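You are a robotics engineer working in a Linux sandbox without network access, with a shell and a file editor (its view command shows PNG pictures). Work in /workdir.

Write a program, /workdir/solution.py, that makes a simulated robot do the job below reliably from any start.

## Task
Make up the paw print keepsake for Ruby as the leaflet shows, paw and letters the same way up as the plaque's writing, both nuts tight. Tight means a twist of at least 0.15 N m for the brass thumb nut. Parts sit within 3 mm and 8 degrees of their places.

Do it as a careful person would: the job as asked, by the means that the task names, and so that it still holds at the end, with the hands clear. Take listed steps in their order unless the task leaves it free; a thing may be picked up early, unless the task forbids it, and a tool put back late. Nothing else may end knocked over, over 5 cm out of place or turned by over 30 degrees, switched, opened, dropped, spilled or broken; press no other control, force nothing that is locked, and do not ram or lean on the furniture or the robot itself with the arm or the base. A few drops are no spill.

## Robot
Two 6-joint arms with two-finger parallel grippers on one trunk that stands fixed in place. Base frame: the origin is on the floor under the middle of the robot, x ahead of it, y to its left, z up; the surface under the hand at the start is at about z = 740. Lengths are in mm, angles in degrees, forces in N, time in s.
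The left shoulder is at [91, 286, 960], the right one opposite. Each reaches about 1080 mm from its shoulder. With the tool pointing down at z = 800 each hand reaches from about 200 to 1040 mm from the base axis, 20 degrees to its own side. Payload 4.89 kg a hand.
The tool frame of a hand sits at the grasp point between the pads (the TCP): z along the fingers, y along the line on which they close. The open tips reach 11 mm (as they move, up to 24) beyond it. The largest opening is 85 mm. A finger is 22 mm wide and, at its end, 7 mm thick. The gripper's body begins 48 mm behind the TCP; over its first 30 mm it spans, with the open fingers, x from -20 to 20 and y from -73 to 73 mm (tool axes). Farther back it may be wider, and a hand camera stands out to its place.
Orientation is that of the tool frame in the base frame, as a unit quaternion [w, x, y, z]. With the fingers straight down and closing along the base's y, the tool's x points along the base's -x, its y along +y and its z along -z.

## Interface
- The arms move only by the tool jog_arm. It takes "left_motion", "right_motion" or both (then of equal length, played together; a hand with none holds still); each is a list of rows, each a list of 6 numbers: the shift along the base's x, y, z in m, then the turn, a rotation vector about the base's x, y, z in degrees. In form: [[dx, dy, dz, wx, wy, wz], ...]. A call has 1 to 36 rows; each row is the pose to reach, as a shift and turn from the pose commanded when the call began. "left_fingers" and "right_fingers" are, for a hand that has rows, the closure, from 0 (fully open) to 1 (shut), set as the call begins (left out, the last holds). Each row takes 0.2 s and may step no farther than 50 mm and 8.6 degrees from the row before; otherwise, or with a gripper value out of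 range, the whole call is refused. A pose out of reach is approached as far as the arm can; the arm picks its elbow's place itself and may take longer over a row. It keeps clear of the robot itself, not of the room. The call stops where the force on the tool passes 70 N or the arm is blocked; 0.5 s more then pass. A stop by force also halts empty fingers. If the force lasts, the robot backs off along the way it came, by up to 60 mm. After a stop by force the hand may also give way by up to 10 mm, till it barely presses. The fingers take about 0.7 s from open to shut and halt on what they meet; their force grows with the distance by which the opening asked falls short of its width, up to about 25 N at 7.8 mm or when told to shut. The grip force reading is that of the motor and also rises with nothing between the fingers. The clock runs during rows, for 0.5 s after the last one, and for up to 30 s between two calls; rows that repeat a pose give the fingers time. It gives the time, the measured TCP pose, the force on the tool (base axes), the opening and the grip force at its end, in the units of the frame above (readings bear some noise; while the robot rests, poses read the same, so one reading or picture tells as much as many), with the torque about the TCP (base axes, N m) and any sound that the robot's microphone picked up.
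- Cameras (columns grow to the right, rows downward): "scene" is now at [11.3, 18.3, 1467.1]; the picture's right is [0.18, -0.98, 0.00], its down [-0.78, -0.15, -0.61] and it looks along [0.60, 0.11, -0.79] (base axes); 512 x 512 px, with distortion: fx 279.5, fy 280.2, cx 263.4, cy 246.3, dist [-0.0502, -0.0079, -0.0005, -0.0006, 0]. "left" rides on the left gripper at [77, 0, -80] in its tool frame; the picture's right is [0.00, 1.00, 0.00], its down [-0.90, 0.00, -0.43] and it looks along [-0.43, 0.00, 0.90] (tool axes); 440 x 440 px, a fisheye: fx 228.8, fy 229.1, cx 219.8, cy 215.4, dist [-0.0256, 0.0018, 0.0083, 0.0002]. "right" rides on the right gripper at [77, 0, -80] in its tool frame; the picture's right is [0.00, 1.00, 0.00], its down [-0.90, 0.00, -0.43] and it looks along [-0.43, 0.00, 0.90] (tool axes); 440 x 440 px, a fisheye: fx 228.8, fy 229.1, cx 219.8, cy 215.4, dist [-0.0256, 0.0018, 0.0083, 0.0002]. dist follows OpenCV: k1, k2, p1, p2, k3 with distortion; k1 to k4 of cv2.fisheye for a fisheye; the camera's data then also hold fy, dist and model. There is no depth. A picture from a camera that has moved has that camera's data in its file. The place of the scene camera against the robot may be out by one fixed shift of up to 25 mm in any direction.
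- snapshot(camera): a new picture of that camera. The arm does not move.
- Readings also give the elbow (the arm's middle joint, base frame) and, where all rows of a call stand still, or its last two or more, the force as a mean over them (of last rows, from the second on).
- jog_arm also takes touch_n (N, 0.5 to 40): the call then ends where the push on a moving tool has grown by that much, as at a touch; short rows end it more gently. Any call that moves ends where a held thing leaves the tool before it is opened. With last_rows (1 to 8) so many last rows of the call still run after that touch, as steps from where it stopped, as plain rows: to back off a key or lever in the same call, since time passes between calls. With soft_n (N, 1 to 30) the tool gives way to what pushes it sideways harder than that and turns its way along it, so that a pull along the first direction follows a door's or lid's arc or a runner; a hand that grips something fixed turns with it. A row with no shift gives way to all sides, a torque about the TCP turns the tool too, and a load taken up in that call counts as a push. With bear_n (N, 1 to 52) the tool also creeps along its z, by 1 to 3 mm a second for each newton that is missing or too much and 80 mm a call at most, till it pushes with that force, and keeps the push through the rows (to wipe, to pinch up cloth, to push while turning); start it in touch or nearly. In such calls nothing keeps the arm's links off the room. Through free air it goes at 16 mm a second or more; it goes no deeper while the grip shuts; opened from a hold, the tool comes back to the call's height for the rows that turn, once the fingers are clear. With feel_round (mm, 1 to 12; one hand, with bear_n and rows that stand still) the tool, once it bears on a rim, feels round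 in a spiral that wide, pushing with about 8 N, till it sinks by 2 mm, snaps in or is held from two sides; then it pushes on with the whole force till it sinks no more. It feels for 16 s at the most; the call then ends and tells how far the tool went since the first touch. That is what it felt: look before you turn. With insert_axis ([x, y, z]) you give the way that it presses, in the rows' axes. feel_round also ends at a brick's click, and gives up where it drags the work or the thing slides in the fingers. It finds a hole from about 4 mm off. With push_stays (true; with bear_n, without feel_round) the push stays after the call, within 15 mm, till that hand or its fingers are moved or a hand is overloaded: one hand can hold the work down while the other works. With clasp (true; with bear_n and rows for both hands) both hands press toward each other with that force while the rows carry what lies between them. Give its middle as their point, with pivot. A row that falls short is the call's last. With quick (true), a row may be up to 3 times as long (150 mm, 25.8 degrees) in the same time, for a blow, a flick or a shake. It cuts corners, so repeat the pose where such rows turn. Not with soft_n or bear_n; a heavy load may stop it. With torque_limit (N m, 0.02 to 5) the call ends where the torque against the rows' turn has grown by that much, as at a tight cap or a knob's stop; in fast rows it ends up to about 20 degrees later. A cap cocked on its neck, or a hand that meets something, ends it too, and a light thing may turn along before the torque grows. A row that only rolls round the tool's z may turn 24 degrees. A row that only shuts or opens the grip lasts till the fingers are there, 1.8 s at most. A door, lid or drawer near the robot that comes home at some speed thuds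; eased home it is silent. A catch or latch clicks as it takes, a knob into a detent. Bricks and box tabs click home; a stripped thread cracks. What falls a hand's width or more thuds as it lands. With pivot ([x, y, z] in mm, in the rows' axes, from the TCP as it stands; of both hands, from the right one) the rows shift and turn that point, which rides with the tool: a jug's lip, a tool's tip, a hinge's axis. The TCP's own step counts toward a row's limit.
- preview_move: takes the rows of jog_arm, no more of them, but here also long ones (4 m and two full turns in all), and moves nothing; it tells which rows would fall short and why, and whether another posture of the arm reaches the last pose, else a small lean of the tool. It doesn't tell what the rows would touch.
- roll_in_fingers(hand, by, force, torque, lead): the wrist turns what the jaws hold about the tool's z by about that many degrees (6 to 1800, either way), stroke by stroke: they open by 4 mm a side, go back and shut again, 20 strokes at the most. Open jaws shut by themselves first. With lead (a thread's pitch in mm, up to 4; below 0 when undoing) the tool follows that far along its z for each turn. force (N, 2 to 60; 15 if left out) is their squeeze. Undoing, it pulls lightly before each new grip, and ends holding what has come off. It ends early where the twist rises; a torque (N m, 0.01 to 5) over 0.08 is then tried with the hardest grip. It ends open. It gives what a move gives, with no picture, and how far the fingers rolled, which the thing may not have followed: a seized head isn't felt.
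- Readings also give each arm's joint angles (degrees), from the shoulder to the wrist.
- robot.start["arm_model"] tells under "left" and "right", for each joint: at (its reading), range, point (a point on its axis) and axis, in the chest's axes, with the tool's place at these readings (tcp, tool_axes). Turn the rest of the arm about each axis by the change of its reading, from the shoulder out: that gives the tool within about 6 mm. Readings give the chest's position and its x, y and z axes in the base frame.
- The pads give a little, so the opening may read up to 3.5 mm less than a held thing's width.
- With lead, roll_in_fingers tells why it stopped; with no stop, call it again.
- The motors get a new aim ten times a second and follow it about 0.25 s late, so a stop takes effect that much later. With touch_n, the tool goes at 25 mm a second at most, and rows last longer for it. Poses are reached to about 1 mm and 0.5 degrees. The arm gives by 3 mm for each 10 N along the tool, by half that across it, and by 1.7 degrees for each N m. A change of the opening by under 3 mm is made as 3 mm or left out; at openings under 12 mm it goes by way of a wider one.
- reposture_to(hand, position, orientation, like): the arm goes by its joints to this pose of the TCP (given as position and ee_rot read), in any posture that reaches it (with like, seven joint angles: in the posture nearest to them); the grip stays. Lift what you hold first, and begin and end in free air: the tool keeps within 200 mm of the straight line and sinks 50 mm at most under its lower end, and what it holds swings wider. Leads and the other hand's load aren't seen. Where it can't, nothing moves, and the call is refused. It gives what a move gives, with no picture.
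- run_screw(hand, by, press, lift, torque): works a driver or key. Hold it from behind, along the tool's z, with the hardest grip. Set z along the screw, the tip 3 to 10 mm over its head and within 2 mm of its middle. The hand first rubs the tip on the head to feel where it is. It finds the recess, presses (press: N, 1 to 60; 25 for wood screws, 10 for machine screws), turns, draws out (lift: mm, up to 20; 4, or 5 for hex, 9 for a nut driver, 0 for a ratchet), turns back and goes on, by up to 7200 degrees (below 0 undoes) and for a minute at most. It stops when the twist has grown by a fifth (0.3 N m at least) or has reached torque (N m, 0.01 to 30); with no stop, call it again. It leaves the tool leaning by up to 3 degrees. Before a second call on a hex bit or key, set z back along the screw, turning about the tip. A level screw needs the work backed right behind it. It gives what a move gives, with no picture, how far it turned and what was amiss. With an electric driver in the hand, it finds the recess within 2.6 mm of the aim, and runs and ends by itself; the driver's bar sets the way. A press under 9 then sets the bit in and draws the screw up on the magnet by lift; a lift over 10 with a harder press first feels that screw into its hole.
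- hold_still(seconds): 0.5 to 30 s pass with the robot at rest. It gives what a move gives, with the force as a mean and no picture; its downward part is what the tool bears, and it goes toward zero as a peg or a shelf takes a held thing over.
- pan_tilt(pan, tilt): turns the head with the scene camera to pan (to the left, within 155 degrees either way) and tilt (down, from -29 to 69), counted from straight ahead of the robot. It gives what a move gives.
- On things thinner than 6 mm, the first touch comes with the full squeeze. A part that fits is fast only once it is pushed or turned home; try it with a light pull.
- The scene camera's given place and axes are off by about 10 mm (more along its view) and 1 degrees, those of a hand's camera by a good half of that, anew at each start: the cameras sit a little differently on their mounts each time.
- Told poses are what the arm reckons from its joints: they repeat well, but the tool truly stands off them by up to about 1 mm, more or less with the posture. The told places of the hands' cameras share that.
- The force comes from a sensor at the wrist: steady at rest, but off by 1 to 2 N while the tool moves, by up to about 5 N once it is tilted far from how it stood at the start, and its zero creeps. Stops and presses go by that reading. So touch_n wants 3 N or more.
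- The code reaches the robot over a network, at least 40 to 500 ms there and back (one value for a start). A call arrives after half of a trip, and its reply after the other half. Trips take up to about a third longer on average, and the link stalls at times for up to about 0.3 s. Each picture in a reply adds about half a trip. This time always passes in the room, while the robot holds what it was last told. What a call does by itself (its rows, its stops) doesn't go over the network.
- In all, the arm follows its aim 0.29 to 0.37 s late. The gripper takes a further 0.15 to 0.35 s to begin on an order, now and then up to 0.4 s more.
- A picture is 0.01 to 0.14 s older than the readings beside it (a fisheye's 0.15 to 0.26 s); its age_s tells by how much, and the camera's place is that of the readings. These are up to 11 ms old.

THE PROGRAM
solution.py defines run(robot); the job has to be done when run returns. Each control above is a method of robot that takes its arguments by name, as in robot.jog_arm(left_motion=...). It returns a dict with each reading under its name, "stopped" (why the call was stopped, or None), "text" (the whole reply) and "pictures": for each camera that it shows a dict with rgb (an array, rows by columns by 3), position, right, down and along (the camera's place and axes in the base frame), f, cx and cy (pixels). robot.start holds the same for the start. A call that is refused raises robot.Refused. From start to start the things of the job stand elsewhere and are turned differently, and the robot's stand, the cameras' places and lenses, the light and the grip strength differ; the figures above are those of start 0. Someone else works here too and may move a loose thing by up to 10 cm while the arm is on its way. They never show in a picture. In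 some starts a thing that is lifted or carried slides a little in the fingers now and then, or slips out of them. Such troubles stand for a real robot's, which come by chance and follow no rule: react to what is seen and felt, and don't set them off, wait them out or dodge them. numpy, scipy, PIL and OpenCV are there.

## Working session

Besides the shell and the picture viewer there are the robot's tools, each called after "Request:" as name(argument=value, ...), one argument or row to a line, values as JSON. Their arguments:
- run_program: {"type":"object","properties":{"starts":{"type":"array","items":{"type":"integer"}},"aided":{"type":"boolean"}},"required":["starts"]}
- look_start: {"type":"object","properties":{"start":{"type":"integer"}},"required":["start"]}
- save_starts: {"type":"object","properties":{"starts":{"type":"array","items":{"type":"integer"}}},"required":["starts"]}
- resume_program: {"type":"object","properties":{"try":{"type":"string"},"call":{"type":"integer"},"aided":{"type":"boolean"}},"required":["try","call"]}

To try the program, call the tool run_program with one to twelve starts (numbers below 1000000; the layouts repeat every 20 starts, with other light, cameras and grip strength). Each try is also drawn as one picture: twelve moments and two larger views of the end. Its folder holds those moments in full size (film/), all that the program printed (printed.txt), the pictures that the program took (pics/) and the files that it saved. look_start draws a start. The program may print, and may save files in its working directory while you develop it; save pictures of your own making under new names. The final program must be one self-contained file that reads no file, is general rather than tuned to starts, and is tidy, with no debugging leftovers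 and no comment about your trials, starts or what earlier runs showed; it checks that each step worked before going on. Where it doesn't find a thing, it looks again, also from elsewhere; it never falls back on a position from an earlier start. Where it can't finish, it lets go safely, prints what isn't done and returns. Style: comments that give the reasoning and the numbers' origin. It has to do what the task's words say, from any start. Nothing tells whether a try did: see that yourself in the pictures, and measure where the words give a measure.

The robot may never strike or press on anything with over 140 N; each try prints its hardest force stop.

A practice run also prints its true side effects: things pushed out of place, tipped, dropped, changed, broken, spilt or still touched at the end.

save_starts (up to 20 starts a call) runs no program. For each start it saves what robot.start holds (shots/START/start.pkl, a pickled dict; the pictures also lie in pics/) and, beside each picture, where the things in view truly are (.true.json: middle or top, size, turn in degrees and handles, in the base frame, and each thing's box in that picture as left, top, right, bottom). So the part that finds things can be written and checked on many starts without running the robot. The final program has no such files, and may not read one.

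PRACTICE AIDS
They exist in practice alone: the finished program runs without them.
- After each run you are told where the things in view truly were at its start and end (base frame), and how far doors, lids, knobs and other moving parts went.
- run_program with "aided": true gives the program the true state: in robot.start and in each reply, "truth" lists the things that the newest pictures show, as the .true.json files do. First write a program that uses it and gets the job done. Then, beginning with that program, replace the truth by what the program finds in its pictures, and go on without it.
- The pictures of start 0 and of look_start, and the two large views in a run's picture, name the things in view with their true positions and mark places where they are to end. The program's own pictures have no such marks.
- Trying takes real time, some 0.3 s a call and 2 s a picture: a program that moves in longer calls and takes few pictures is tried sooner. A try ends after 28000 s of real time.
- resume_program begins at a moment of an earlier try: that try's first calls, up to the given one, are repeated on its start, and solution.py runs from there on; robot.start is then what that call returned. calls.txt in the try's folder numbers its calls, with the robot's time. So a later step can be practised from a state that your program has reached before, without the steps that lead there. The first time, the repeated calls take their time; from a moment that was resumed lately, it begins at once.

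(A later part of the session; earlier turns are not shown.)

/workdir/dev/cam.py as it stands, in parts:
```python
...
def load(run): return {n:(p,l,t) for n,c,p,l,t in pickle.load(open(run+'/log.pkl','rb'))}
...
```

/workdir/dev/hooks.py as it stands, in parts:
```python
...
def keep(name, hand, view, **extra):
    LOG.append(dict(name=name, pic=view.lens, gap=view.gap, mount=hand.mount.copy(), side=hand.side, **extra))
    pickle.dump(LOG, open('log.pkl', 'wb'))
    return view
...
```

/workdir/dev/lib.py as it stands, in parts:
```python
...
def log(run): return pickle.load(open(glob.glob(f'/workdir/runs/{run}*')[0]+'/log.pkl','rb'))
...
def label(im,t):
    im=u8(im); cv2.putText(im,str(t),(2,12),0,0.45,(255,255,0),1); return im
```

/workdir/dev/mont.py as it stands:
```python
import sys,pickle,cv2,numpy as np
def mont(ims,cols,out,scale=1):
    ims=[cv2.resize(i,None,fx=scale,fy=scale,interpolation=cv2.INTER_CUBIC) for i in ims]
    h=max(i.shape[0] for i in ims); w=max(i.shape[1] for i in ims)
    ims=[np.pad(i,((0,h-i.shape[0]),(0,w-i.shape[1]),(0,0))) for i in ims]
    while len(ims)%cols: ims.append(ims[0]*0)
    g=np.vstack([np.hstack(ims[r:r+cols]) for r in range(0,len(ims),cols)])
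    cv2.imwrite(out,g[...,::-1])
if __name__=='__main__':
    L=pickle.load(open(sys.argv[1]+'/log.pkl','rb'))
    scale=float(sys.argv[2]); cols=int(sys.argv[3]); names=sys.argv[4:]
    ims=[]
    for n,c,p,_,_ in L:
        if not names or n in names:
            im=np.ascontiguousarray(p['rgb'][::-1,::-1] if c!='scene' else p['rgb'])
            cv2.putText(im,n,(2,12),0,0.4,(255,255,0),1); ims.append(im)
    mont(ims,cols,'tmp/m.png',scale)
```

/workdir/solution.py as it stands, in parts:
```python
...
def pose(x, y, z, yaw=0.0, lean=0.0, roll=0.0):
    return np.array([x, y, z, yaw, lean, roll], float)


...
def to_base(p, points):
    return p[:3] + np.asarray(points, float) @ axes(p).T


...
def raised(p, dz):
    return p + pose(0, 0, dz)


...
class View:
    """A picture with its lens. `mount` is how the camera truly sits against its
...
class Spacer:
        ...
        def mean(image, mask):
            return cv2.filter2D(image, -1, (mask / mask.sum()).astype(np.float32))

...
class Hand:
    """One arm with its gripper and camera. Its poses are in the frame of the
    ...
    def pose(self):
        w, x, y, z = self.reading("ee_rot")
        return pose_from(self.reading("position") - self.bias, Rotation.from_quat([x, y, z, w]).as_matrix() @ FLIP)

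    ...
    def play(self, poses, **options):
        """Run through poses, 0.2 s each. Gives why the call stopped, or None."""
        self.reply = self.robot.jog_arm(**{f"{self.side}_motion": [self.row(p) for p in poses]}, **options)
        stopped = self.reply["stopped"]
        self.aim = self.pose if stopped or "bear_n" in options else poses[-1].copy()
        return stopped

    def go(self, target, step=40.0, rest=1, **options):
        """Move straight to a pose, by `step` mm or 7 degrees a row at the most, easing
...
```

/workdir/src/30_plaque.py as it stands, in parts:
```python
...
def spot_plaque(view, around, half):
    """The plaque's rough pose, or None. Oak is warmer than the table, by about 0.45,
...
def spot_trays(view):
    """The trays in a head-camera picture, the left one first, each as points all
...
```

```bash
cd /workdir; cat dev/hooks.py dev/lib.py; echo -------; cat dev/e5.py; echo -------; cat dev/e12.py; echo ------; cat dev/t14.py
```

```text
import pickle, time
np.set_printoptions(precision=2, suppress=True, linewidth=200)
LOG = []
def things(rep, name): return [t for t in rep['truth'] if name in t['name']]
def keep(name, hand, view, **extra):
    LOG.append(dict(name=name, pic=view.lens, gap=view.gap, mount=hand.mount.copy(), side=hand.side, **extra))
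    pickle.dump(LOG, open('log.pkl', 'wb'))
    return view
def show(h, tag=''):
    r = h.reply
    print(tag, 't', r['t'], h.side, h.pose, 'F', h.reading('force'), 'T', h.reading('torque'), 'gap', h.gap, h.reading('gripper_force'), 'stop:', r['stopped'], [l for l in r['text'].split('\n') if not l.startswith(('left', 'right', 't:', 'chest', 'head', 'stopped'))])
def tpose(t): return pose(*t['centre'][:2], t['foot_top_z'][1], t['yaw'])
import glob, pickle, json, os, sys
for f in sorted(glob.glob('/workdir/src/*.py')): exec(compile(open(f).read(), f, 'exec'))
from mont import mont
np.set_printoptions(precision=2, suppress=True, linewidth=200)
def u8(a): return np.ascontiguousarray(np.clip(a,0,255).astype(np.uint8))
def log(run): return pickle.load(open(glob.glob(f'/workdir/runs/{run}*')[0]+'/log.pkl','rb'))
def V(e): return View(e['pic'],e['mount'],e['gap'])
def label(im,t):
    im=u8(im); cv2.putText(im,str(t),(2,12),0,0.45,(255,255,0),1); return im
-------
def calib(h, at):
    views=[]
    c=at[:2]
    for dx,yaw,lean in ((-20,-90,0),(-20,0,0),(-40,0,20),(-20,90,0)):
        h.go(pose(c[0]+dx,c[1],860,yaw,lean),rest=2); views.append(keep('cal',h,h.look()))
    h.mount,at,q=calibrate(views,at,plaque_shape(POCKET_X)); print('cal',h.mount,at,q)
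    return at
def pick(h,part,p,yaw,clear,floor=744.,offset=0):
    p=p.copy(); p[2]=floor+part.height
    if not part.symmetry: p[3]=yaw
    free=(0,1,3) if part.symmetry else (0,1)
    h.go(pose(*h.aim[:2],840,*h.aim[3:])); 
    h.go(pose(*to_base(pose(*p[:3],yaw),[-offset,0,50]),yaw),rest=2); h.set_gap(min(85,part.width+20))
    v=keep('pre_'+part.key,h,h.look(),at=p); p,q=fit(v,part.shape,p,free,(8,4,2,1.5)); print('pre',p,q)
    g=p.copy(); g[3]=p[3]+180*round((yaw-p[3])/180); g[:3]=to_base(g,[-offset,0,-part.height+clear+tip_reach(part.width)])
    h.go(raised(g,12),step=20); h.settle(g,.3); h.set_gap(0); show(h,'grip')
    v=keep('grip_'+part.key,h,h.look(),at=p); a,q=fit(v,part.shape,p,free); print('gripped',a,q,'rel',compose(inverse(v.hand),a),'pre rel',compose(inverse(v.hand),p))
    held=compose(inverse(v.hand),a)
    h.go(pose(*h.aim[:2],840,h.aim[3]),step=25)
    v=keep('up_'+part.key,h,h.look(),at=compose(h.pose,held)); a,q=fit(v,part.shape,compose(v.hand,held),free); print('lifted',q,compose(inverse(v.hand),a))
    return held
def put(h,part,held,at,local,entry,depth,empty):
    free=(0,1,3) if part.symmetry else (0,1)
    def goal(at,held,dz):
        t=compose(at,pose(local,0,entry+part.height+dz))
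        if not part.symmetry: t[3]=h.aim[3]
        if part.symmetry==180: t[3]=t[3]+180*round((h.aim[3]+held[3]-t[3])/180)
        return compose(t,inverse(held))
    g=goal(at,held,6); h.go(pose(*g[:2],845,g[3])); h.go(g,step=20,rest=2)
    v=keep('hover_'+part.key,h,h.look(),at=compose(h.pose,held),plaque=at,empty=list(empty))
    at,q=fit(v,plaque_shape(empty),at); print('plaque',at,q,fit(v,plaque_shape(empty),at,(0,1,2,3))[0])
    a,q=fit(v,part.shape,compose(v.hand,held),free); print('hover',q,compose(inverse(v.hand),a))
    if part.key not in('nut','pane'): held=compose(inverse(v.hand),a)
    g=goal(at,held,1.5); h.settle(g); print('settled err',h.pose-g)
    v=keep('low_'+part.key,h,h.look(),at=compose(h.pose,held),plaque=at,empty=list(empty)); print('cam err',v.hand-g)
    s=goal(at,held,-depth)
    h.go(raised(h.aim,-depth-3.5),step=2,touch_n=4); show(h,'down'); print('   short by',(h.pose-s)[:3])
    if h.pose[2]-s[2]>2:
        keep('blocked_'+part.key,h,h.look(),at=compose(h.pose,held),plaque=at,empty=list(empty))
        h.play([h.aim]*2,bear_n=8,feel_round=3); show(h,'feel'); print('   short by',(h.pose-s)[:3])
    return at
def release(h,part):
    h.set_gap(min(85,part.width+14)); h.go(raised(h.aim,45),step=20); keep('after_'+part.key,h,h.look())
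def run(robot):
    L,R=Hand(robot,'left'),Hand(robot,'right')
    t=things(robot.start,'oak')[0]; at=tpose(t); at[2]=760
    at=calib(L,at)
    L.go(pose(*L.aim[:2],860,0))
    yaw=at[3] if abs(wrap(at[3]))<100 else wrap(at[3]+180)
    grip=compose(at,pose(19,30.3,0)); grip[3]=yaw
    L.go(raised(grip,70)); L.set_gap(45); L.go(raised(grip,30)); 
    L.go(raised(grip,19.5),step=3,touch_n=4); L.set_gap(0)
    rel=compose(inverse(at),L.aim)
    for goal in (pose(590,at[1],at[2],at[3]),pose(590,60,at[2],-90)):
        L.go(compose(goal,rel),step=20)
    L.set_gap(45); L.go(raised(L.aim,70)); L.set_gap(85)
    at=calib(L,goal); empty=list(POCKET_X)
    for name,part in (('paw',Paw()),('red',Block('R')),('yellow',Block('U')),('green',Block('B')),('blue',Block('Y'))):
        print('==',name)
        held=pick(L,part,tpose(things(robot.start,name)[0]),-90,8,at[2]-16)
        at=put(L,part,held,at,POCKET_X[part.key],0,6,empty); release(L,part); empty.remove(part.key)
        print(things(L.reply,name))
    L.go(pose(*L.aim[:2],900,0));L.go(pose(650,450,900,0))
    views=[]
    for dx,yaw,lean in ((-20,-90,0),(-20,0,0),(-40,0,20),(-20,90,0)):
        R.go(pose(at[0]+dx,at[1],860,yaw,lean),rest=2); views.append(keep('cal',R,R.look()))
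    R.mount,at,q=calibrate(views,pose(*at[:2],760,at[3]),plaque_shape(())); print('cal',R.mount,at,q)
    for t,x in zip(things(robot.start,'spacer'),STUD_X):
        print('== spacer'); part=Spacer()
        held=pick(R,part,tpose(t),90,4,at[2]-16)
        at=put(R,part,held,at,x,STUD_HEIGHT,STUD_HEIGHT,()); release(R,part)
    print('== pane'); part=Pane()
    held=pick(R,part,tpose(things(robot.start,'pane')[0]),90,-1,at[2]-6,30)
    at=put(R,part,held,at,0,STUD_HEIGHT,17,()); release(R,part); print(things(R.reply,'pane'))
    print('== nut'); part=Nut()
    held=pick(R,part,tpose(things(robot.start,'nut')[0]),90,2,at[2]-16)
    at=put(R,part,held,at,STUD_X[0],STUD_HEIGHT,1,())
-------
def run(robot):
    L,R=Hand(robot,'left'),Hand(robot,'right')
    L.go(pose(450,560,1020)); R.go(pose(450,-560,1020)); show(L); show(R)
    r=robot.pan_tilt(pan=5,tilt=42); print(list(r.get('pictures',{})))
    r=robot.snapshot(camera='scene'); LOG.append(dict(name='scene',pic=r['pictures']['scene'],gap=None,mount=None,truth=r['truth']))
    trays=sorted(things(r,'tray'),key=lambda t:-t['centre'][1]); pl=things(r,'oak')[0]
    def shot(name,h):
        r=robot.snapshot(camera=h.side); keep(name,h,View(r['pictures'][h.side],None,h.gap),truth=r['truth'])
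    for h,t,s in ((L,trays[0],1),(R,trays[1],-1)):
        c=t['centre']
        print(h.go(pose(c[0]-20,c[1]+s*(20-77),890,-90*s),rest=2)); shot('tray',h)
        if h is L: print(h.go(pose(pl['centre'][0]-30,pl['centre'][1],920,0),rest=2)); shot('plaque',h)
        rng=np.random.default_rng(0)
        for k in range(3):
            g=pose(590+rng.normal()*10,60+rng.normal()*50,830,-90*s+rng.normal()*2)
            h.go(raised(g,50)); h.go(g,step=20); E=[h.pose-g]; aim=g.copy()
            for i in range(3):
                if i: aim[[0,1,3,4,5]]-=E[-1][[0,1,3,4,5]]
                h.play([aim+pose(2,2,6,1,1,1),aim+pose(0,0,5),aim+pose(0,0,4),aim+pose(0,0,2),aim,aim]); E.append(h.pose-g)
            h.go(raised(h.aim,-3),step=2); E.append(h.pose-raised(g,-3))
            print(h.side); print(np.array(E))
        h.go(pose(450,s*560,1020))
------
from lib import *
import time
def loadpic(f):
    j=json.load(open(f[:-4]+'.json')); j['rgb']=cv2.imread(f)[...,::-1]; return j
def truth(s): return [t for f in glob.glob(f'shots/{s}/**/*.true.json',recursive=True) for t in (lambda j: j if isinstance(j,list) else j['things'])(json.load(open(f)))]
ob=Plan.best
def bar(self,*a):
    r=ob(self,*a); global c; c=r[1]; return r
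Plan.best=bar
for d in sorted(glob.glob('runs/013*')):
    v=View(loadpic(sorted(glob.glob(d+'/pics/*scene.png'))[-1])); s=int(d.split('start')[1])
    at=spot_plaque(v,(750,0),(450,750))
    pl=[t for t in truth(s) if 'oak' in t['name']][0]
    trays,table=spot_trays(v)
    print(d[5:],at[:2]-pl['centre'][:2],wrap(at[3]-pl['yaw'],180),round(c,2),len(trays),[len(t)*16 for t in trays])
for r in ('005','006'):
  for e in log(r):
    if e['name'].startswith(('cal','after','hover')):
        v=V(e); at=spot_plaque(v,v.hand,(250,250))
        if at is None: print(e['name'],None,c); continue
        a,q=fit([v],plaque_shape(()),at,reaches=(16,8,4,2)); w=way_up(v,a)
        print(e['name'],at[[0,1,3]],round(c,2),a[[0,1,3]],round(q,2),None if w is None else round(wrap(w[3])))
```

View /workdir/start0/pics/000_scene.png

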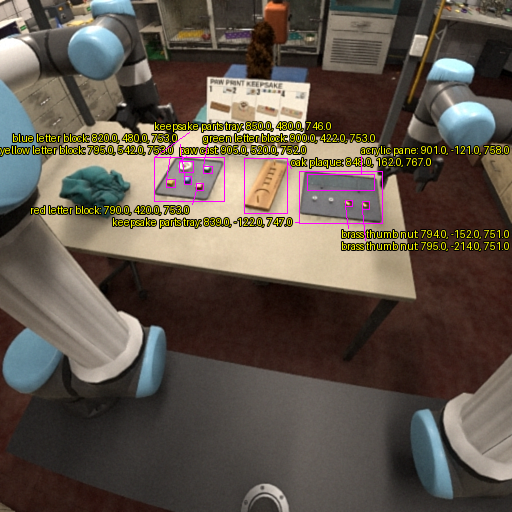

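```bash
cd /workdir; ls runs/013_start3 runs/013_start3/pics runs/007_start1; cat dev/mont.py; cat dev/e11.py; python3 - <<'E'
import json,glob
for f in sorted(glob.glob('shots/3/**/*.true.json',recursive=True)):
    j=json.load(open(f)); print(f)
    for t in (j if isinstance(j,list) else j['things']): print('  ',t)
E
nproc; free -g
```

```text
runs/007_start1:
calls.txt
film
film.png
log.pkl
pics
printed.txt
solution.py

runs/013_start3:
calls.txt
film
film.png
pics
printed.txt
solution.py

runs/013_start3/pics:
000_left.json
000_left.png
000_right.json
000_right.png
000_scene.json
000_scene.png
001_left.json
001_left.png
002_right.json
002_right.png
007_scene.json
007_scene.png
import sys,pickle,cv2,numpy as np
def mont(ims,cols,out,scale=1):
    ims=[cv2.resize(i,None,fx=scale,fy=scale,interpolation=cv2.INTER_CUBIC) for i in ims]
    h=max(i.shape[0] for i in ims); w=max(i.shape[1] for i in ims)
    ims=[np.pad(i,((0,h-i.shape[0]),(0,w-i.shape[1]),(0,0))) for i in ims]
    while len(ims)%cols: ims.append(ims[0]*0)
    g=np.vstack([np.hstack(ims[r:r+cols]) for r in range(0,len(ims),cols)])
    cv2.imwrite(out,g[...,::-1])
if __name__=='__main__':
    L=pickle.load(open(sys.argv[1]+'/log.pkl','rb'))
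    scale=float(sys.argv[2]); cols=int(sys.argv[3]); names=sys.argv[4:]
    ims=[]
    for n,c,p,_,_ in L:
        if not names or n in names:
            im=np.ascontiguousarray(p['rgb'][::-1,::-1] if c!='scene' else p['rgb'])
            cv2.putText(im,n,(2,12),0,0.4,(255,255,0),1); ims.append(im)
    mont(ims,cols,'tmp/m.png',scale)
def tr(robot):
    r=robot.snapshot(camera='left'); return [(t['centre'],t['yaw']) for t in things(r,'nut')[:1]+things(r,'oak')]
def turn(L,steps,**o):
    for d in steps:
        a=L.aim.copy()
        L.play([a-pose(0,0,0,d/2),a-pose(0,0,0,d)]+[a-pose(0,0,0,d)]*2,**o); print(L.pose[2:4],L.reading('force')[2],L.reading('torque')[2],L.gap,tr(L.robot))
def lim(L,d,tq):
    a=L.aim.copy()
    s=L.play([a-pose(0,0,0,d*(i+1)/20) for i in range(20)],torque_limit=tq); print('limit',tq,L.pose[2:4],L.reading('torque')[2],L.gap,tr(L.robot),s)
def run(robot):
    R=Hand(robot,'right'); R.mount=np.array([-3.86,-0.57,13.57,-0.05,0.47,-0.32])
    L=Hand(robot,'left')
    R.go(raised(R.aim,60),step=15); R.go(pose(590,-15,870,90)); R.set_gap(70)
    R.go(pose(590,-15,790,90),step=15); R.go(pose(590,-15,765,90),step=2,touch_n=4)
    R.play([R.aim]*6,bear_n=15,push_stays=True)
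    L.go(pose(593,177,880,30)); L.set_gap(42); L.go(pose(593,177,825,30),step=15)
    for tq in (0.05,0.1,0.15,0.2,0.25):
        L.set_gap(42); L.settle(pose(593,177,811,30)); L.set_gap(0); lim(L,30,tq)
    L.set_gap(42); L.settle(pose(593,177,809,30)); L.set_gap(0)
    print('fingers on pane'); turn(L,[6]*12,bear_n=12)
    L.set_gap(42); L.settle(pose(593,177,811,L.aim[3])); L.set_gap(0)
    print('free'); turn(L,[4]*4+[-4]*20)
    L.set_gap(42); show(L,'open')
    L.go(raised(L.aim,60),step=15)
shots/3/pics/000_left.true.json
   {'name': 'oak plaque', 'centre': [876.0, 137.0, 767.0], 'size': [270.0, 96.0, 53.0], 'yaw': -7.0, 'tilt': 0, 'foot_top_z': [740.0, 793.0], 'box': [104, 234, 163, 340]}
   {'name': 'paw cast', 'centre': [955.0, 470.0, 752.0], 'size': [56.0, 56.0, 17.0], 'yaw': -90.0, 'tilt': 0, 'foot_top_z': [744.0, 761.0], 'box': [273, 307, 298, 328]}
   {'name': 'red letter block', 'centre': [840.0, 370.0, 753.0], 'size': [24.0, 24.0, 19.0], 'yaw': -82.0, 'tilt': 0, 'foot_top_z': [744.0, 763.0], 'box': [239, 277, 254, 292]}
   {'name': 'yellow letter block', 'centre': [845.0, 492.0, 753.0], 'size': [24.0, 24.0, 19.0], 'yaw': -96.0, 'tilt': 0, 'foot_top_z': [744.0, 763.0], 'box': [296, 276, 309, 292]}
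   {'name': 'green letter block', 'centre': [950.0, 372.0, 753.0], 'size': [24.0, 24.0, 19.0], 'yaw': -100.0, 'tilt': 0, 'foot_top_z': [744.0, 763.0], 'box': [238, 312, 250, 326]}
   {'name': 'blue letter block', 'centre': [870.0, 430.0, 753.0], 'size': [24.0, 24.0, 19.0], 'yaw': -85.0, 'tilt': 0, 'foot_top_z': [744.0, 763.0], 'box': [268, 286, 282, 302]}
   {'name': 'acrylic pane', 'centre': [960.0, -140.0, 758.0], 'size': [256.0, 58.0, 8.0], 'yaw': -87.0, 'tilt': 0, 'foot_top_z': [754.0, 762.0], 'box': [24, 287, 86, 319]}
   {'name': 'spacer sleeve', 'centre': [849.0, -50.0, 752.0], 'size': [16.0, 16.0, 16.0], 'yaw': -87.0, 'tilt': 0, 'foot_top_z': [744.0, 760.0], 'box': [59, 270, 69, 281]}
   {'name': 'spacer sleeve', 'centre': [852.0, -110.0, 752.0], 'size': [16.0, 16.0, 16.0], 'yaw': -87.0, 'tilt': 0, 'foot_top_z': [744.0, 760.0], 'box': [44, 268, 53, 279]}
   {'name': 'brass thumb nut', 'centre': [855.0, -175.0, 751.0], 'size': [27.0, 27.0, 14.0], 'yaw': -87.0, 'tilt': 0, 'foot_top_z': [744.0, 758.0], 'box': [28, 266, 38, 277]}
   {'name': 'brass thumb nut', 'centre': [858.0, -237.0, 751.0], 'size': [27.0, 27.0, 14.0], 'yaw': -87.0, 'tilt': 0, 'foot_top_z': [744.0, 758.0], 'box': [16, 264, 25, 275]}
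   {'name': 'keepsake parts tray', 'centre': [900.0, 430.0, 746.0], 'size': [220.0, 240.0, 12.0], 'yaw': -90.0, 'tilt': 0, 'foot_top_z': [740.0, 752.0], 'box': [221, 254, 319, 335]}
shots/3/pics/000_right.true.json
   {'name': 'oak plaque', 'centre': [876.0, 137.0, 767.0], 'size': [270.0, 96.0, 53.0], 'yaw': -7.0, 'tilt': 0, 'foot_top_z': [740.0, 793.0], 'box': [311, 258, 386, 340]}
   {'name': 'paw cast', 'centre': [955.0, 470.0, 752.0], 'size': [56.0, 56.0, 17.0], 'yaw': -90.0, 'tilt': 0, 'foot_top_z': [744.0, 761.0], 'box': [405, 296, 421, 314]}
   {'name': 'red letter block', 'centre': [840.0, 370.0, 753.0], 'size': [24.0, 24.0, 19.0], 'yaw': -82.0, 'tilt': 0, 'foot_top_z': [744.0, 763.0], 'box': [405, 279, 416, 292]}
   {'name': 'yellow letter block', 'centre': [845.0, 492.0, 753.0], 'size': [24.0, 24.0, 19.0], 'yaw': -96.0, 'tilt': 0, 'foot_top_z': [744.0, 763.0], 'box': [426, 274, 437, 286]}
   {'name': 'green letter block', 'centre': [950.0, 372.0, 753.0], 'size': [24.0, 24.0, 19.0], 'yaw': -100.0, 'tilt': 0, 'foot_top_z': [744.0, 763.0], 'box': [390, 304, 402, 316]}
   {'name': 'blue letter block', 'centre': [870.0, 430.0, 753.0], 'size': [24.0, 24.0, 19.0], 'yaw': -85.0, 'tilt': 0, 'foot_top_z': [744.0, 763.0], 'box': [412, 283, 424, 295]}
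   {'name': 'acrylic pane', 'centre': [960.0, -140.0, 758.0], 'size': [256.0, 58.0, 8.0], 'yaw': -87.0, 'tilt': 0, 'foot_top_z': [754.0, 762.0], 'box': [189, 326, 291, 344]}
   {'name': 'spacer sleeve', 'centre': [849.0, -50.0, 752.0], 'size': [16.0, 16.0, 16.0], 'yaw': -87.0, 'tilt': 0, 'foot_top_z': [744.0, 760.0], 'box': [278, 301, 286, 312]}
   {'name': 'spacer sleeve', 'centre': [852.0, -110.0, 752.0], 'size': [16.0, 16.0, 16.0], 'yaw': -87.0, 'tilt': 0, 'foot_top_z': [744.0, 760.0], 'box': [253, 303, 260, 313]}
   {'name': 'brass thumb nut', 'centre': [855.0, -175.0, 751.0], 'size': [27.0, 27.0, 14.0], 'yaw': -87.0, 'tilt': 0, 'foot_top_z': [744.0, 758.0], 'box': [222, 304, 233, 315]}
   {'name': 'brass thumb nut', 'centre': [858.0, -237.0, 751.0], 'size': [27.0, 27.0, 14.0], 'yaw': -87.0, 'tilt': 0, 'foot_top_z': [744.0, 758.0], 'box': [194, 305, 206, 316]}
   {'name': 'keepsake parts tray', 'centre': [900.0, 430.0, 746.0], 'size': [220.0, 240.0, 12.0], 'yaw': -90.0, 'tilt': 0, 'foot_top_z': [740.0, 752.0], 'box': [375, 260, 446, 327]}
shots/3/pics/000_scene.true.json
   {'name': 'oak plaque', 'centre': [876.0, 137.0, 767.0], 'size': [270.0, 96.0, 53.0], 'yaw': -7.0, 'tilt': 0, 'foot_top_z': [740.0, 793.0], 'box': [208, 287, 249, 342]}
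   {'name': 'paw cast', 'centre': [955.0, 470.0, 752.0], 'size': [56.0, 56.0, 17.0], 'yaw': -90.0, 'tilt': 0, 'foot_top_z': [744.0, 761.0], 'box': [146, 292, 158, 304]}
   {'name': 'red letter block', 'centre': [840.0, 370.0, 753.0], 'size': [24.0, 24.0, 19.0], 'yaw': -82.0, 'tilt': 0, 'foot_top_z': [744.0, 763.0], 'box': [165, 314, 173, 321]}
   {'name': 'yellow letter block', 'centre': [845.0, 492.0, 753.0], 'size': [24.0, 24.0, 19.0], 'yaw': -96.0, 'tilt': 0, 'foot_top_z': [744.0, 763.0], 'box': [133, 312, 142, 320]}
   {'name': 'green letter block', 'centre': [950.0, 372.0, 753.0], 'size': [24.0, 24.0, 19.0], 'yaw': -100.0, 'tilt': 0, 'foot_top_z': [744.0, 763.0], 'box': [172, 295, 180, 303]}
   {'name': 'blue letter block', 'centre': [870.0, 430.0, 753.0], 'size': [24.0, 24.0, 19.0], 'yaw': -85.0, 'tilt': 0, 'foot_top_z': [744.0, 763.0], 'box': [151, 308, 160, 316]}
   {'name': 'acrylic pane', 'centre': [960.0, -140.0, 758.0], 'size': [256.0, 58.0, 8.0], 'yaw': -87.0, 'tilt': 0, 'foot_top_z': [754.0, 762.0], 'box': [269, 294, 324, 305]}
   {'name': 'spacer sleeve', 'centre': [849.0, -50.0, 752.0], 'size': [16.0, 16.0, 16.0], 'yaw': -87.0, 'tilt': 0, 'foot_top_z': [744.0, 760.0]}
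   {'name': 'spacer sleeve', 'centre': [852.0, -110.0, 752.0], 'size': [16.0, 16.0, 16.0], 'yaw': -87.0, 'tilt': 0, 'foot_top_z': [744.0, 760.0]}
   {'name': 'brass thumb nut', 'centre': [855.0, -175.0, 751.0], 'size': [27.0, 27.0, 14.0], 'yaw': -87.0, 'tilt': 0, 'foot_top_z': [744.0, 758.0], 'box': [308, 315, 316, 322]}
   {'name': 'brass thumb nut', 'centre': [858.0, -237.0, 751.0], 'size': [27.0, 27.0, 14.0], 'yaw': -87.0, 'tilt': 0, 'foot_top_z': [744.0, 758.0]}
   {'name': 'keepsake parts tray', 'centre': [900.0, 430.0, 746.0], 'size': [220.0, 240.0, 12.0], 'yaw': -90.0, 'tilt': 0, 'foot_top_z': [740.0, 752.0], 'box': [119, 289, 193, 332]}
2
               total        used        free      shared  buff/cache   available
Mem:               3           0           3           0           0           3
Swap:              0           0           0
```

```bash
cd /workdir; cat > dev/t15.py <<'E'
from lib import *
for r in ('005','006'):
    print(r,[e['name'] for e in log(r)])
L=log('006')
ims=[label(e['pic']['rgb'][::-1,::-1],e['name']) for e in L if any(k in e['name'] for k in ('pane','nut'))]
mont(ims[:12],4,'tmp/m.png',0.9)
E
python3 dev/t15.py; cat runs/006_start1/printed.txt | cut -c1-220 | tail -50
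```

```text
005 ['cal', 'cal', 'cal', 'cal', 'cal', 'cal', 'cal', 'cal', 'paw', 'paw', 'paw', 'paw', 'red', 'red', 'red', 'red', 'yellow', 'yellow', 'yellow', 'yellow', 'green', 'green', 'green', 'green', 'blue', 'blue', 'blue', 'blue', 'cal', 'cal', 'cal', 'cal', 'spacer', 'spacer', 'spacer', 'spacer', 'nut', 'nut', 'nut', 'nut', 'pane', 'pane', 'pane', 'pane']
006 ['cal', 'cal', 'cal', 'cal', 'cal', 'cal', 'cal', 'cal', 'pre_paw', 'grip_paw', 'up_paw', 'hover_paw', 'low_paw', 'blocked_paw', 'after_paw', 'pre_R', 'grip_R', 'up_R', 'hover_R', 'low_R', 'after_R', 'pre_U', 'grip_U', 'up_U', 'hover_U', 'low_U', 'after_U', 'pre_B', 'grip_B', 'up_B', 'hover_B', 'low_B', 'after_B', 'pre_Y', 'grip_Y', 'up_Y', 'hover_Y', 'low_Y', 'blocked_Y', 'after_Y', 'cal', 'cal', 'cal', 'cal', 'pre_spacer', 'grip_spacer', 'up_spacer', 'hover_spacer', 'low_spacer', 'after_spacer', 'pre_spacer', 'grip_spacer', 'up_spacer', 'hover_spacer', 'low_spacer', 'blocked_spacer', 'after_spacer', 'pre_pane', 'grip_pane', 'up_pane', 'hover_pane', 'low_pane', 'after_pane', 'pre_nut', 'grip_nut', 'up_nut', 'hover_nut', 'low_nut']
   short by [ 3.09 -0.   -2.4 ]
[{'name': 'blue letter block', 'centre': [590.0, -19.0, 762.0], 'size': [24.0, 24.0, 19.0], 'yaw': -92.0, 'tilt': 0, 'foot_top_z': [753.0, 772.0]}]
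cal [-3.86 -0.57 13.57 -0.05  0.47 -0.32] [590.73  62.75 759.02 -91.     0.     0.  ] 0.9222222222222223
== spacer
pre [ 797.94 -150.34  759.02   90.      0.      0.  ] 1.0
grip t 312.5 right [ 797.81 -150.11  772.8    89.84    0.32    0.  ] F [-0.2, -0.2, 0.1] T [0.04, -0.03, 0.01] gap 16.0 21.8 stop: None []
gripped [ 797.73 -150.24  759.02   90.      0.      0.  ] 1.0 rel [ -0.04   0.26 -13.58   0.08  -0.37  -0.02] pre rel [ -0.14   0.05 -13.57   0.08  -0.37  -0.02]
lifted 0.9482758620689655 [ -0.09   0.27 -13.57   0.08  -0.37  -0.02]
plaque [591.02  62.48 759.02 -91.01   0.     0.  ] 0.967391304347826 [591.02  62.48 759.02 -91.01   0.     0.  ]
hover 0.896551724137931 [ -0.07   0.32 -13.57   0.08  -0.37  -0.02]
settled err [-0.27 -0.34 -0.01  0.01 -0.04 -0.02]
cam err [-0.08 -0.34  0.09  0.09 -0.01  0.01]
down t 330.6 right [593.48 177.31 788.79  89.84   0.32   0.  ] F [0.0, -0.1, 1.0] T [0.03, -0.03, 0.01] gap 16.0 21.8 stop: stopped in row 21 (right hand): the force on the tool changed by as much as was asked; the comma
   short by [0.12 0.36 0.19]
== spacer
pre [ 800.26 -210.39  759.02   90.      0.      0.  ] 1.0
grip t 351.3 right [ 800.44 -209.68  771.1    89.84   -0.16   -0.  ] F [0.0, 0.2, 0.4] T [-0.02, -0.01, 0.02] gap 16.0 21.8 stop: None []
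gripped [ 800.21 -210.01  759.02   90.      0.      0.  ] 1.0 rel [ -0.35   0.24 -12.24   0.07   0.1    0.04] pre rel [ -0.73   0.19 -12.24   0.07   0.1    0.04]
lifted 0.9310344827586207 [ -0.4    0.25 -12.24   0.07   0.1    0.04]
plaque [590.37  62.52 759.02 -91.05   0.     0.  ] 1.0 [590.36  62.56 759.09 -91.04   0.     0.  ]
hover 0.9482758620689655 [ -0.36   0.29 -12.24   0.07   0.1    0.04]
settled err [ 0.11 -0.    0.27 -0.02 -0.14 -0.05]
cam err [ 0.11  0.14  0.1   0.08  0.   -0.03]
down t 361.1 right [588.67 -51.24 808.46  89.84  -0.16  -0.  ] F [-0.1, 0.2, 1.5] T [-0.02, -0.02, 0.0] gap 16.0 21.7 stop: stopped in row 10 (right hand): the force on the tool changed by as much as was asked; the comma
   short by [ 0.11  0.34 21.2 ]
feel t 365.8 right [588.15 -50.86 786.54  89.84  -0.08  -0.24] F [0.0, 0.4, 2.2] T [-0.03, -0.03, 0.01] gap 16.0 22.1 stop: stopped in row 2 (right hand): it sank and bears again, or is held from two sides; the commanded
   short by [-0.41  0.71 -0.72]
== pane
pre [ 908.42 -241.07  761.02  -87.43    0.      0.  ] 0.7659574468085106
grip t 387.3 right [ 909.83 -270.69  771.21   92.43   -0.16    0.33] F [0.0, 0.7, 0.7] T [-0.14, -0.02, 0.01] gap 58.0 22.0 stop: None []
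gripped [ 908.42 -241.15  761.02  -87.48    0.      0.  ] 0.5675675675675675 rel [ 29.51   0.08 -10.54 179.91  -0.08   0.23] pre rel [ 29.59   0.07 -10.54 179.97  -0.08   0.23]
lifted 0.7545454545454545 [ 29.52   0.2  -10.54 179.91  -0.08   0.23]
plaque [590.93  62.39 759.02 -90.95   0.     0.  ] 0.9262295081967213 [590.92  62.37 758.94 -90.94   0.     0.  ]
hover 0.9009009009009009 [  29.48    0.51  -10.54 -179.92   -0.08    0.23]
settled err [-0.25 -0.2  -0.3  -0.11 -0.09  0.09]
cam err [-0.47 -0.37 -0.37 -0.07  0.02  0.06]
down t 405.6 right [590.24  32.32 793.63  89.03  -0.16   0.32] F [-0.6, 0.8, 1.6] T [-0.27, -0.04, -0.02] gap 58.0 21.6 stop: stopped in row 14 (right hand): the force on the tool changed by as much as was asked; the com
   short by [-0.37 -0.57  0.03]
[{'name': 'acrylic pane', 'centre': [591.0, 62.0, 780.0], 'size': [256.0, 58.0, 8.0], 'yaw': -91.0, 'tilt': 0, 'foot_top_z': [776.0, 784.0]}]
== nut
pre [ 803.14 -273.74  753.52   90.      0.      0.  ] 0.8833333333333333
grip t 421.2 right [ 803.16 -273.62  769.77   90.      0.16    0.  ] F [-0.4, 0.5, 0.9] T [-0.09, -0.05, 0.03] gap 26.9 21.9 stop: None []
gripped [ 802.93 -273.3   753.52   90.      0.      0.  ] 0.7037037037037037 rel [  0.15   0.18 -16.04  -0.09  -0.27  -0.04] pre rel [ -0.29  -0.03 -16.04  -0.09  -0.27  -0.04]
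lifted 0.5818181818181818 [  0.62   0.43 -16.05  -0.09  -0.27  -0.04]
plaque [591.18  62.81 759.02 -90.94   0.     0.  ] 0.9120879120879121 [591.17  62.83 758.96 -90.94   0.     0.  ]
hover 0.6140350877192983 [ -0.14   0.46 -16.04  -0.09  -0.27  -0.04]
settled err [-0.14  0.    0.19 -0.19 -0.11 -0.04]
cam err [ 0.15  0.38 -0.02 -0.08 -0.02  0.01]
down t 432.6 right [593.5  177.65 815.34  90.     0.16   0.16] F [-0.8, 0.0, -1.5] T [-0.1, -0.02, 0.01] gap 26.9 22.0 stop: None []
   short by [ 0.25  0.58 -2.22]
```

View /workdir/tmp/m.png

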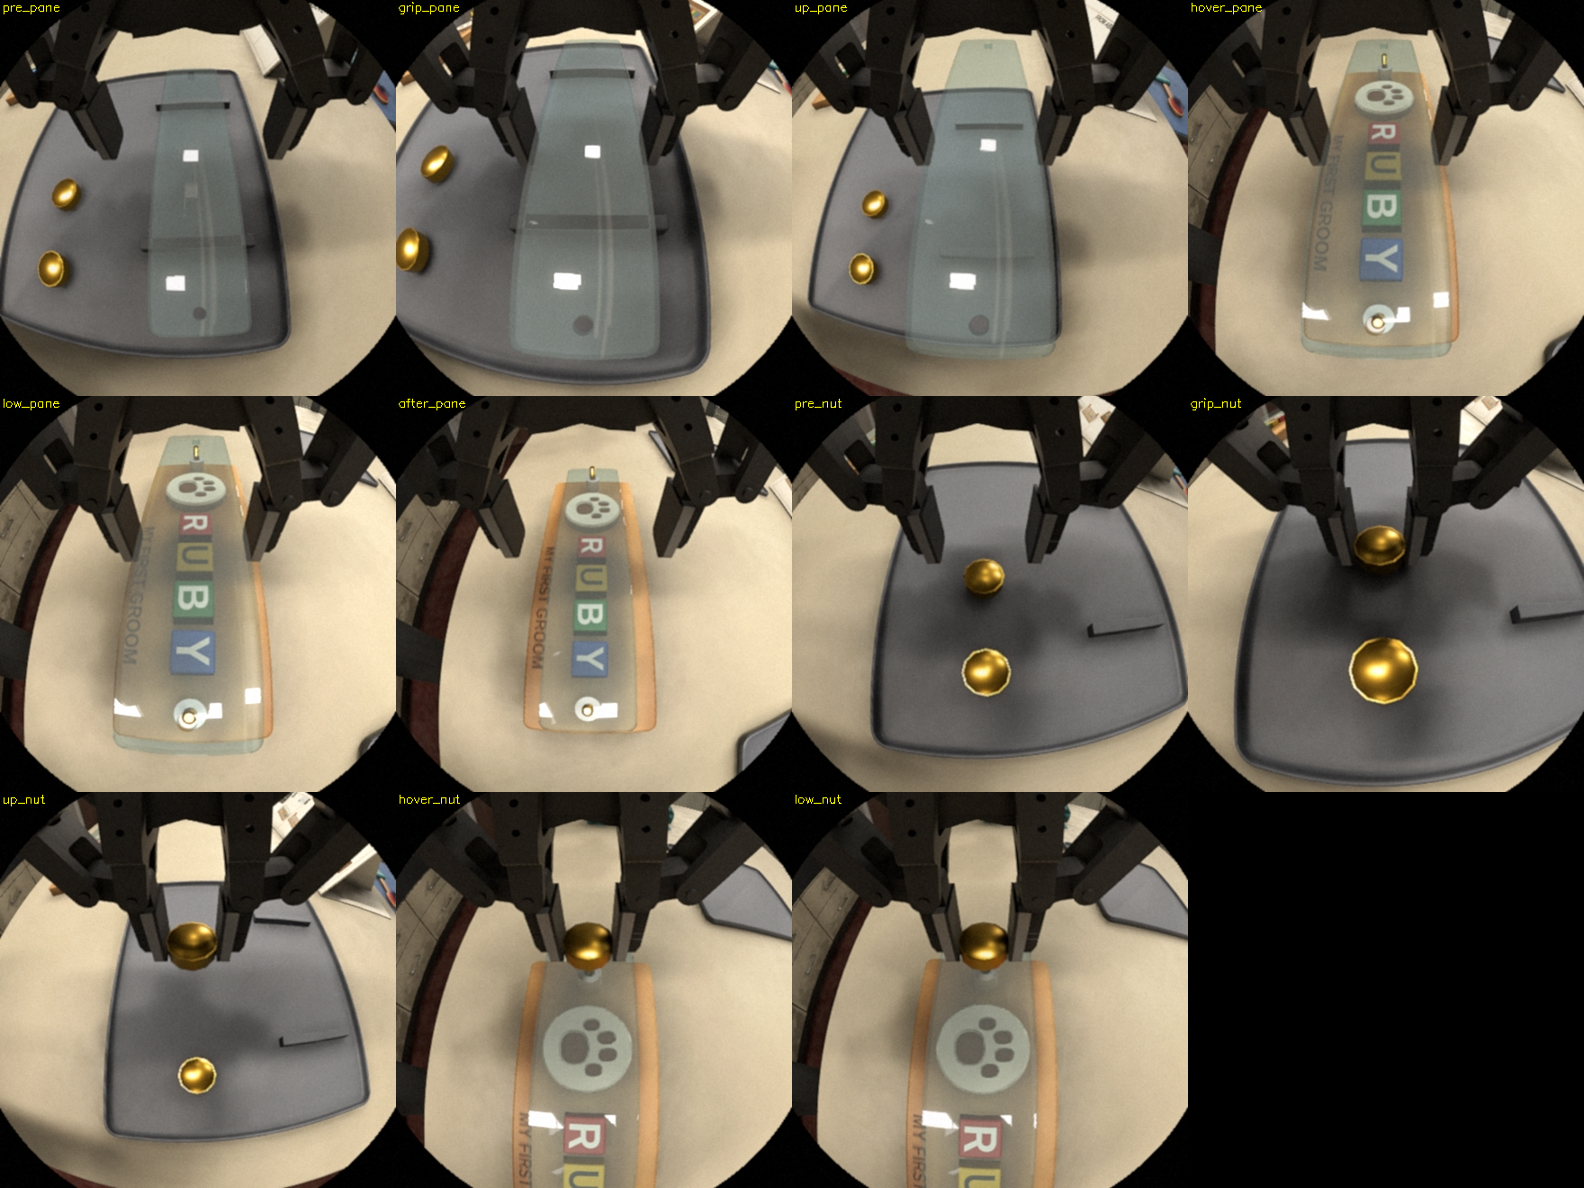

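```bash
cd /workdir; cat > dev/e12.py <<'E'
def run(robot):
    L,R=Hand(robot,'left'),Hand(robot,'right')
    L.go(pose(450,560,1020)); R.go(pose(450,-560,1020))
    r=robot.pan_tilt(pan=5,tilt=42)
    r=robot.snapshot(camera='scene'); v=View(r['pictures']['scene'])
    trays,table=spot_trays(v); pl=spot_plaque(v,(750,0),(450,750))
    def shot(name,h):
        r=robot.snapshot(camera=h.side); keep(name,h,View(r['pictures'][h.side],None,h.gap),truth=r['truth'])
    def err(h,g):
        e=h.pose-g; e[:3]=to_base(h.pose,[0,0,-30])-to_base(g,[0,0,-30]); return e
    for h,t,s in ((L,trays[0],1),(R,trays[1],-1)):
        c=t.mean(0)
        h.go(pose(c[0]-20,c[1]+s*(20-77),890,-90*s),rest=2); shot('tray',h)
        if h is L: h.go(pose(pl[0]-30,pl[1],920,0),rest=2); shot('plaque',h)
        rng=np.random.default_rng(0); out=[]
        for k in range(3):
            g=pose(590+rng.normal()*10,60+rng.normal()*50,830,-90*s+rng.normal()*2)
            h.go(raised(g,50)); h.go(g,step=20); E=[err(h,g)]; aim=g.copy()
            for i in range(4):
                if i: aim[[0,1,3]]-=E[-1][[0,1,3]]
                h.play([aim+pose(2,2,6,1,1,1),aim+pose(0,0,5),aim+pose(0,0,4),aim+pose(0,0,2),aim,aim]); E.append(err(h,g))
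            h.go(raised(h.aim,-3),step=2); E.append(err(h,raised(g,-3)))
            out.append(E); E=[]
            h.go(raised(g,50)); h.go(g,step=20); E=[err(h,g)]; aim=g.copy()
            for i in range(4):
                aim[[0,1,3]]-=E[-1][[0,1,3]]
                h.play([aim+pose(0,0,4),aim+pose(0,0,2),aim,aim]); E.append(err(h,g))
            h.go(raised(h.aim,-3),step=2); E.append(err(h,raised(g,-3)))
            out.append(E)
        np.save(h.side+'.npy',np.array(out))
        h.go(pose(450,s*560,1020))
E
cat src/*.py dev/hooks.py dev/e12.py > solution.py
```

```text
(no output)
```

Request:
run_program(
  starts=[1,23,47,71],
  aided=true,
)

```text
start 1: the program ran to its end; ended at 177 s after 98 calls; force stops 0; side effects: none; picture: runs/014_start1/film.png
truly, at the start (base frame, mm): oak plaque middle [826.0, 102.0, 767.0], turned -87.0 degrees; paw cast middle [905.0, 420.0, 752.0], turned -90.0 degrees; red letter block middle [790.0, 320.0, 753.0], turned -82.0 degrees; yellow letter block middle [795.0, 442.0, 753.0], turned -96.0 degrees; green letter block middle [900.0, 322.0, 753.0], turned -100.0 degrees; blue letter block middle [820.0, 380.0, 753.0], turned -85.0 degrees; acrylic pane middle [909.0, -241.0, 758.0], turned -88.0 degrees; spacer sleeve middle [799.0, -151.0, 752.0], turned -88.0 degrees; spacer sleeve middle [801.0, -211.0, 752.0], turned -88.0 degrees; brass thumb nut middle [804.0, -276.0, 751.0], turned -88.0 degrees; brass thumb nut middle [806.0, -337.0, 751.0], turned -88.0 degrees; keepsake parts tray middle [847.0, -244.0, 747.0], turned -88.0 degrees; keepsake parts tray middle [850.0, 380.0, 746.0], turned -90.0 degrees
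truly, at the end (base frame, mm): oak plaque middle [826.0, 102.0, 767.0], turned -87.0 degrees; paw cast middle [905.0, 420.0, 752.0], turned -90.0 degrees; red letter block middle [790.0, 320.0, 753.0], turned -82.0 degrees; yellow letter block middle [795.0, 442.0, 753.0], turned -96.0 degrees; green letter block middle [900.0, 322.0, 753.0], turned -100.0 degrees; blue letter block middle [820.0, 380.0, 753.0], turned -85.0 degrees; acrylic pane middle [909.0, -241.0, 758.0], turned -88.0 degrees; spacer sleeve middle [799.0, -151.0, 752.0], turned -88.0 degrees; spacer sleeve middle [801.0, -211.0, 752.0], turned -88.0 degrees; brass thumb nut middle [804.0, -276.0, 751.0], turned -88.0 degrees; brass thumb nut middle [806.0, -337.0, 751.0], turned -88.0 degrees; teal t-shirt middle [684.0, 696.0, 786.0], its own corners (two of the hem, then the upper outer ends) [[641.0, 597.0, 742.0], [660.0, 630.0, 741.0], [724.0, 599.0, 770.0], [710.0, 600.0, 744.0]], the middle of its top edge [706.0, 755.0, 819.0], 13% lying open

start 23: the program ran to its end; ended at 185 s after 98 calls; force stops 0; side effects: none; picture: runs/014_start23/film.png
truly, at the start (base frame, mm): oak plaque middle [876.0, 137.0, 767.0], turned -7.0 degrees; paw cast middle [955.0, 470.0, 752.0], turned -90.0 degrees; red letter block middle [840.0, 370.0, 753.0], turned -82.0 degrees; yellow letter block middle [845.0, 492.0, 753.0], turned -96.0 degrees; green letter block middle [950.0, 372.0, 753.0], turned -100.0 degrees; blue letter block middle [870.0, 430.0, 753.0], turned -85.0 degrees; acrylic pane middle [960.0, -140.0, 758.0], turned -87.0 degrees; spacer sleeve middle [849.0, -50.0, 752.0], turned -87.0 degrees; spacer sleeve middle [852.0, -110.0, 752.0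], turned -87.0 degrees; brass thumb nut middle [855.0, -175.0, 751.0], turned -87.0 degrees; brass thumb nut middle [858.0, -237.0, 751.0], turned -87.0 degrees; keepsake parts tray middle [900.0, 430.0, 746.0], turned -90.0 degrees; keepsake parts tray middle [898.0, -143.0, 747.0], turned -87.0 degrees
truly, at the end (base frame, mm): oak plaque middle [876.0, 137.0, 767.0], turned -7.0 degrees; paw cast middle [955.0, 470.0, 752.0], turned -90.0 degrees; red letter block middle [840.0, 370.0, 753.0], turned -82.0 degrees; yellow letter block middle [845.0, 492.0, 753.0], turned -96.0 degrees; green letter block middle [950.0, 372.0, 753.0], turned -100.0 degrees; blue letter block middle [870.0, 430.0, 753.0], turned -85.0 degrees; acrylic pane middle [960.0, -140.0, 758.0], turned -87.0 degrees; spacer sleeve middle [849.0, -50.0, 752.0], turned -87.0 degrees; spacer sleeve middle [852.0, -110.0, 752.0], turned -87.0 degrees; brass thumb nut middle [855.0, -175.0, 751.0], turned -87.0 degrees; brass thumb nut middle [858.0, -237.0, 751.0], turned -87.0 degrees; teal t-shirt middle [734.0, 746.0, 786.0], its own corners (two of the hem, then the upper outer ends) [[691.0, 647.0, 742.0], [710.0, 680.0, 741.0], [774.0, 649.0, 770.0], [760.0, 650.0, 744.0]], the middle of its top edge [756.0, 805.0, 819.0], 13% lying open

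start 47: the program ran to its end; ended at 188 s after 98 calls; force stops 0; side effects: none; picture: runs/014_start47/film.png
truly, at the start (base frame, mm): oak plaque middle [866.0, 172.0, 767.0], turned 83.0 degrees; paw cast middle [959.0, 484.0, 752.0], turned -90.0 degrees; red letter block middle [845.0, 383.0, 753.0], turned -82.0 degrees; yellow letter block middle [849.0, 505.0, 753.0], turned -96.0 degrees; green letter block middle [955.0, 386.0, 753.0], turned -100.0 degrees; blue letter block middle [874.0, 443.0, 753.0], turned -85.0 degrees; acrylic pane middle [962.0, -167.0, 758.0], turned -89.0 degrees; spacer sleeve middle [854.0, -73.0, 752.0], turned -89.0 degrees; spacer sleeve middle [854.0, -133.0, 752.0], turned -89.0 degrees; brass thumb nut middle [855.0, -198.0, 751.0], turned -89.0 degrees; brass thumb nut middle [856.0, -260.0, 751.0], turned -89.0 degrees; keepsake parts tray middle [900.0, -167.0, 747.0], turned -89.0 degrees
truly, at the end (base frame, mm): oak plaque middle [866.0, 172.0, 767.0], turned 83.0 degrees; paw cast middle [959.0, 484.0, 752.0], turned -90.0 degrees; red letter block middle [845.0, 383.0, 753.0], turned -82.0 degrees; yellow letter block middle [849.0, 505.0, 753.0], turned -96.0 degrees; green letter block middle [955.0, 386.0, 753.0], turned -100.0 degrees; blue letter block middle [874.0, 443.0, 753.0], turned -85.0 degrees; acrylic pane middle [962.0, -167.0, 758.0], turned -89.0 degrees; spacer sleeve middle [854.0, -73.0, 752.0], turned -89.0 degrees; spacer sleeve middle [854.0, -133.0, 752.0], turned -89.0 degrees; brass thumb nut middle [855.0, -198.0, 751.0], turned -89.0 degrees; brass thumb nut middle [856.0, -260.0, 751.0], turned -89.0 degrees; teal t-shirt middle [734.0, 746.0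, 786.0], its own corners (two of the hem, then the upper outer ends) [[691.0, 647.0, 742.0], [710.0, 680.0, 741.0], [774.0, 649.0, 770.0], [760.0, 650.0, 744.0]], the middle of its top edge [756.0, 805.0, 819.0], 13% lying open

start 71: the program ran to its end; ended at 187 s after 98 calls; force stops 0; side effects: none; picture: runs/014_start71/film.png
truly, at the start (base frame, mm): oak plaque middle [827.0, 243.0, 767.0], turned -27.0 degrees; paw cast middle [959.0, 516.0, 752.0], turned -92.0 degrees; red letter block middle [841.0, 419.0, 753.0], turned -84.0 degrees; yellow letter block middle [850.0, 541.0, 753.0], turned -98.0 degrees; green letter block middle [951.0, 418.0, 753.0], turned -102.0 degrees; blue letter block middle [873.0, 478.0, 753.0], turned -87.0 degrees; acrylic pane middle [949.0, -86.0, 758.0], turned -89.0 degrees; spacer sleeve middle [840.0, 8.0, 752.0], turned -89.0 degrees; spacer sleeve middle [841.0, -52.0, 752.0], turned -89.0 degrees; brass thumb nut middle [842.0, -117.0, 751.0], turned -89.0 degrees; brass thumb nut middle [843.0, -179.0, 751.0], turned -89.0 degrees; keepsake parts tray middle [887.0, -86.0, 747.0], turned -89.0 degrees; keepsake parts tray middle [903.0, 477.0, 746.0], turned -92.0 degrees
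truly, at the end (base frame, mm): oak plaque middle [827.0, 243.0, 767.0], turned -27.0 degrees; paw cast middle [959.0, 516.0, 752.0], turned -92.0 degrees; red letter block middle [841.0, 419.0, 753.0], turned -84.0 degrees; yellow letter block middle [850.0, 541.0, 753.0], turned -98.0 degrees; green letter block middle [951.0, 418.0, 753.0], turned -102.0 degrees; blue letter block middle [873.0, 478.0, 753.0], turned -87.0 degrees; acrylic pane middle [949.0, -86.0, 758.0], turned -89.0 degrees; spacer sleeve middle [840.0, 8.0, 752.0], turned -89.0 degrees; spacer sleeve middle [841.0, -52.0, 752.0], turned -89.0 degrees; brass thumb nut middle [842.0, -117.0, 751.0], turned -89.0 degrees; brass thumb nut middle [843.0, -179.0, 751.0], turned -89.0 degrees; teal t-shirt middle [734.0, 796.0, 786.0], its own corners (two of the hem, then the upper outer ends) [[691.0, 697.0, 742.0], [710.0, 730.0, 741.0], [774.0, 699.0, 770.0], [760.0, 700.0, 744.0]], the middle of its top edge [756.0, 855.0, 819.0], 13% lying open
```

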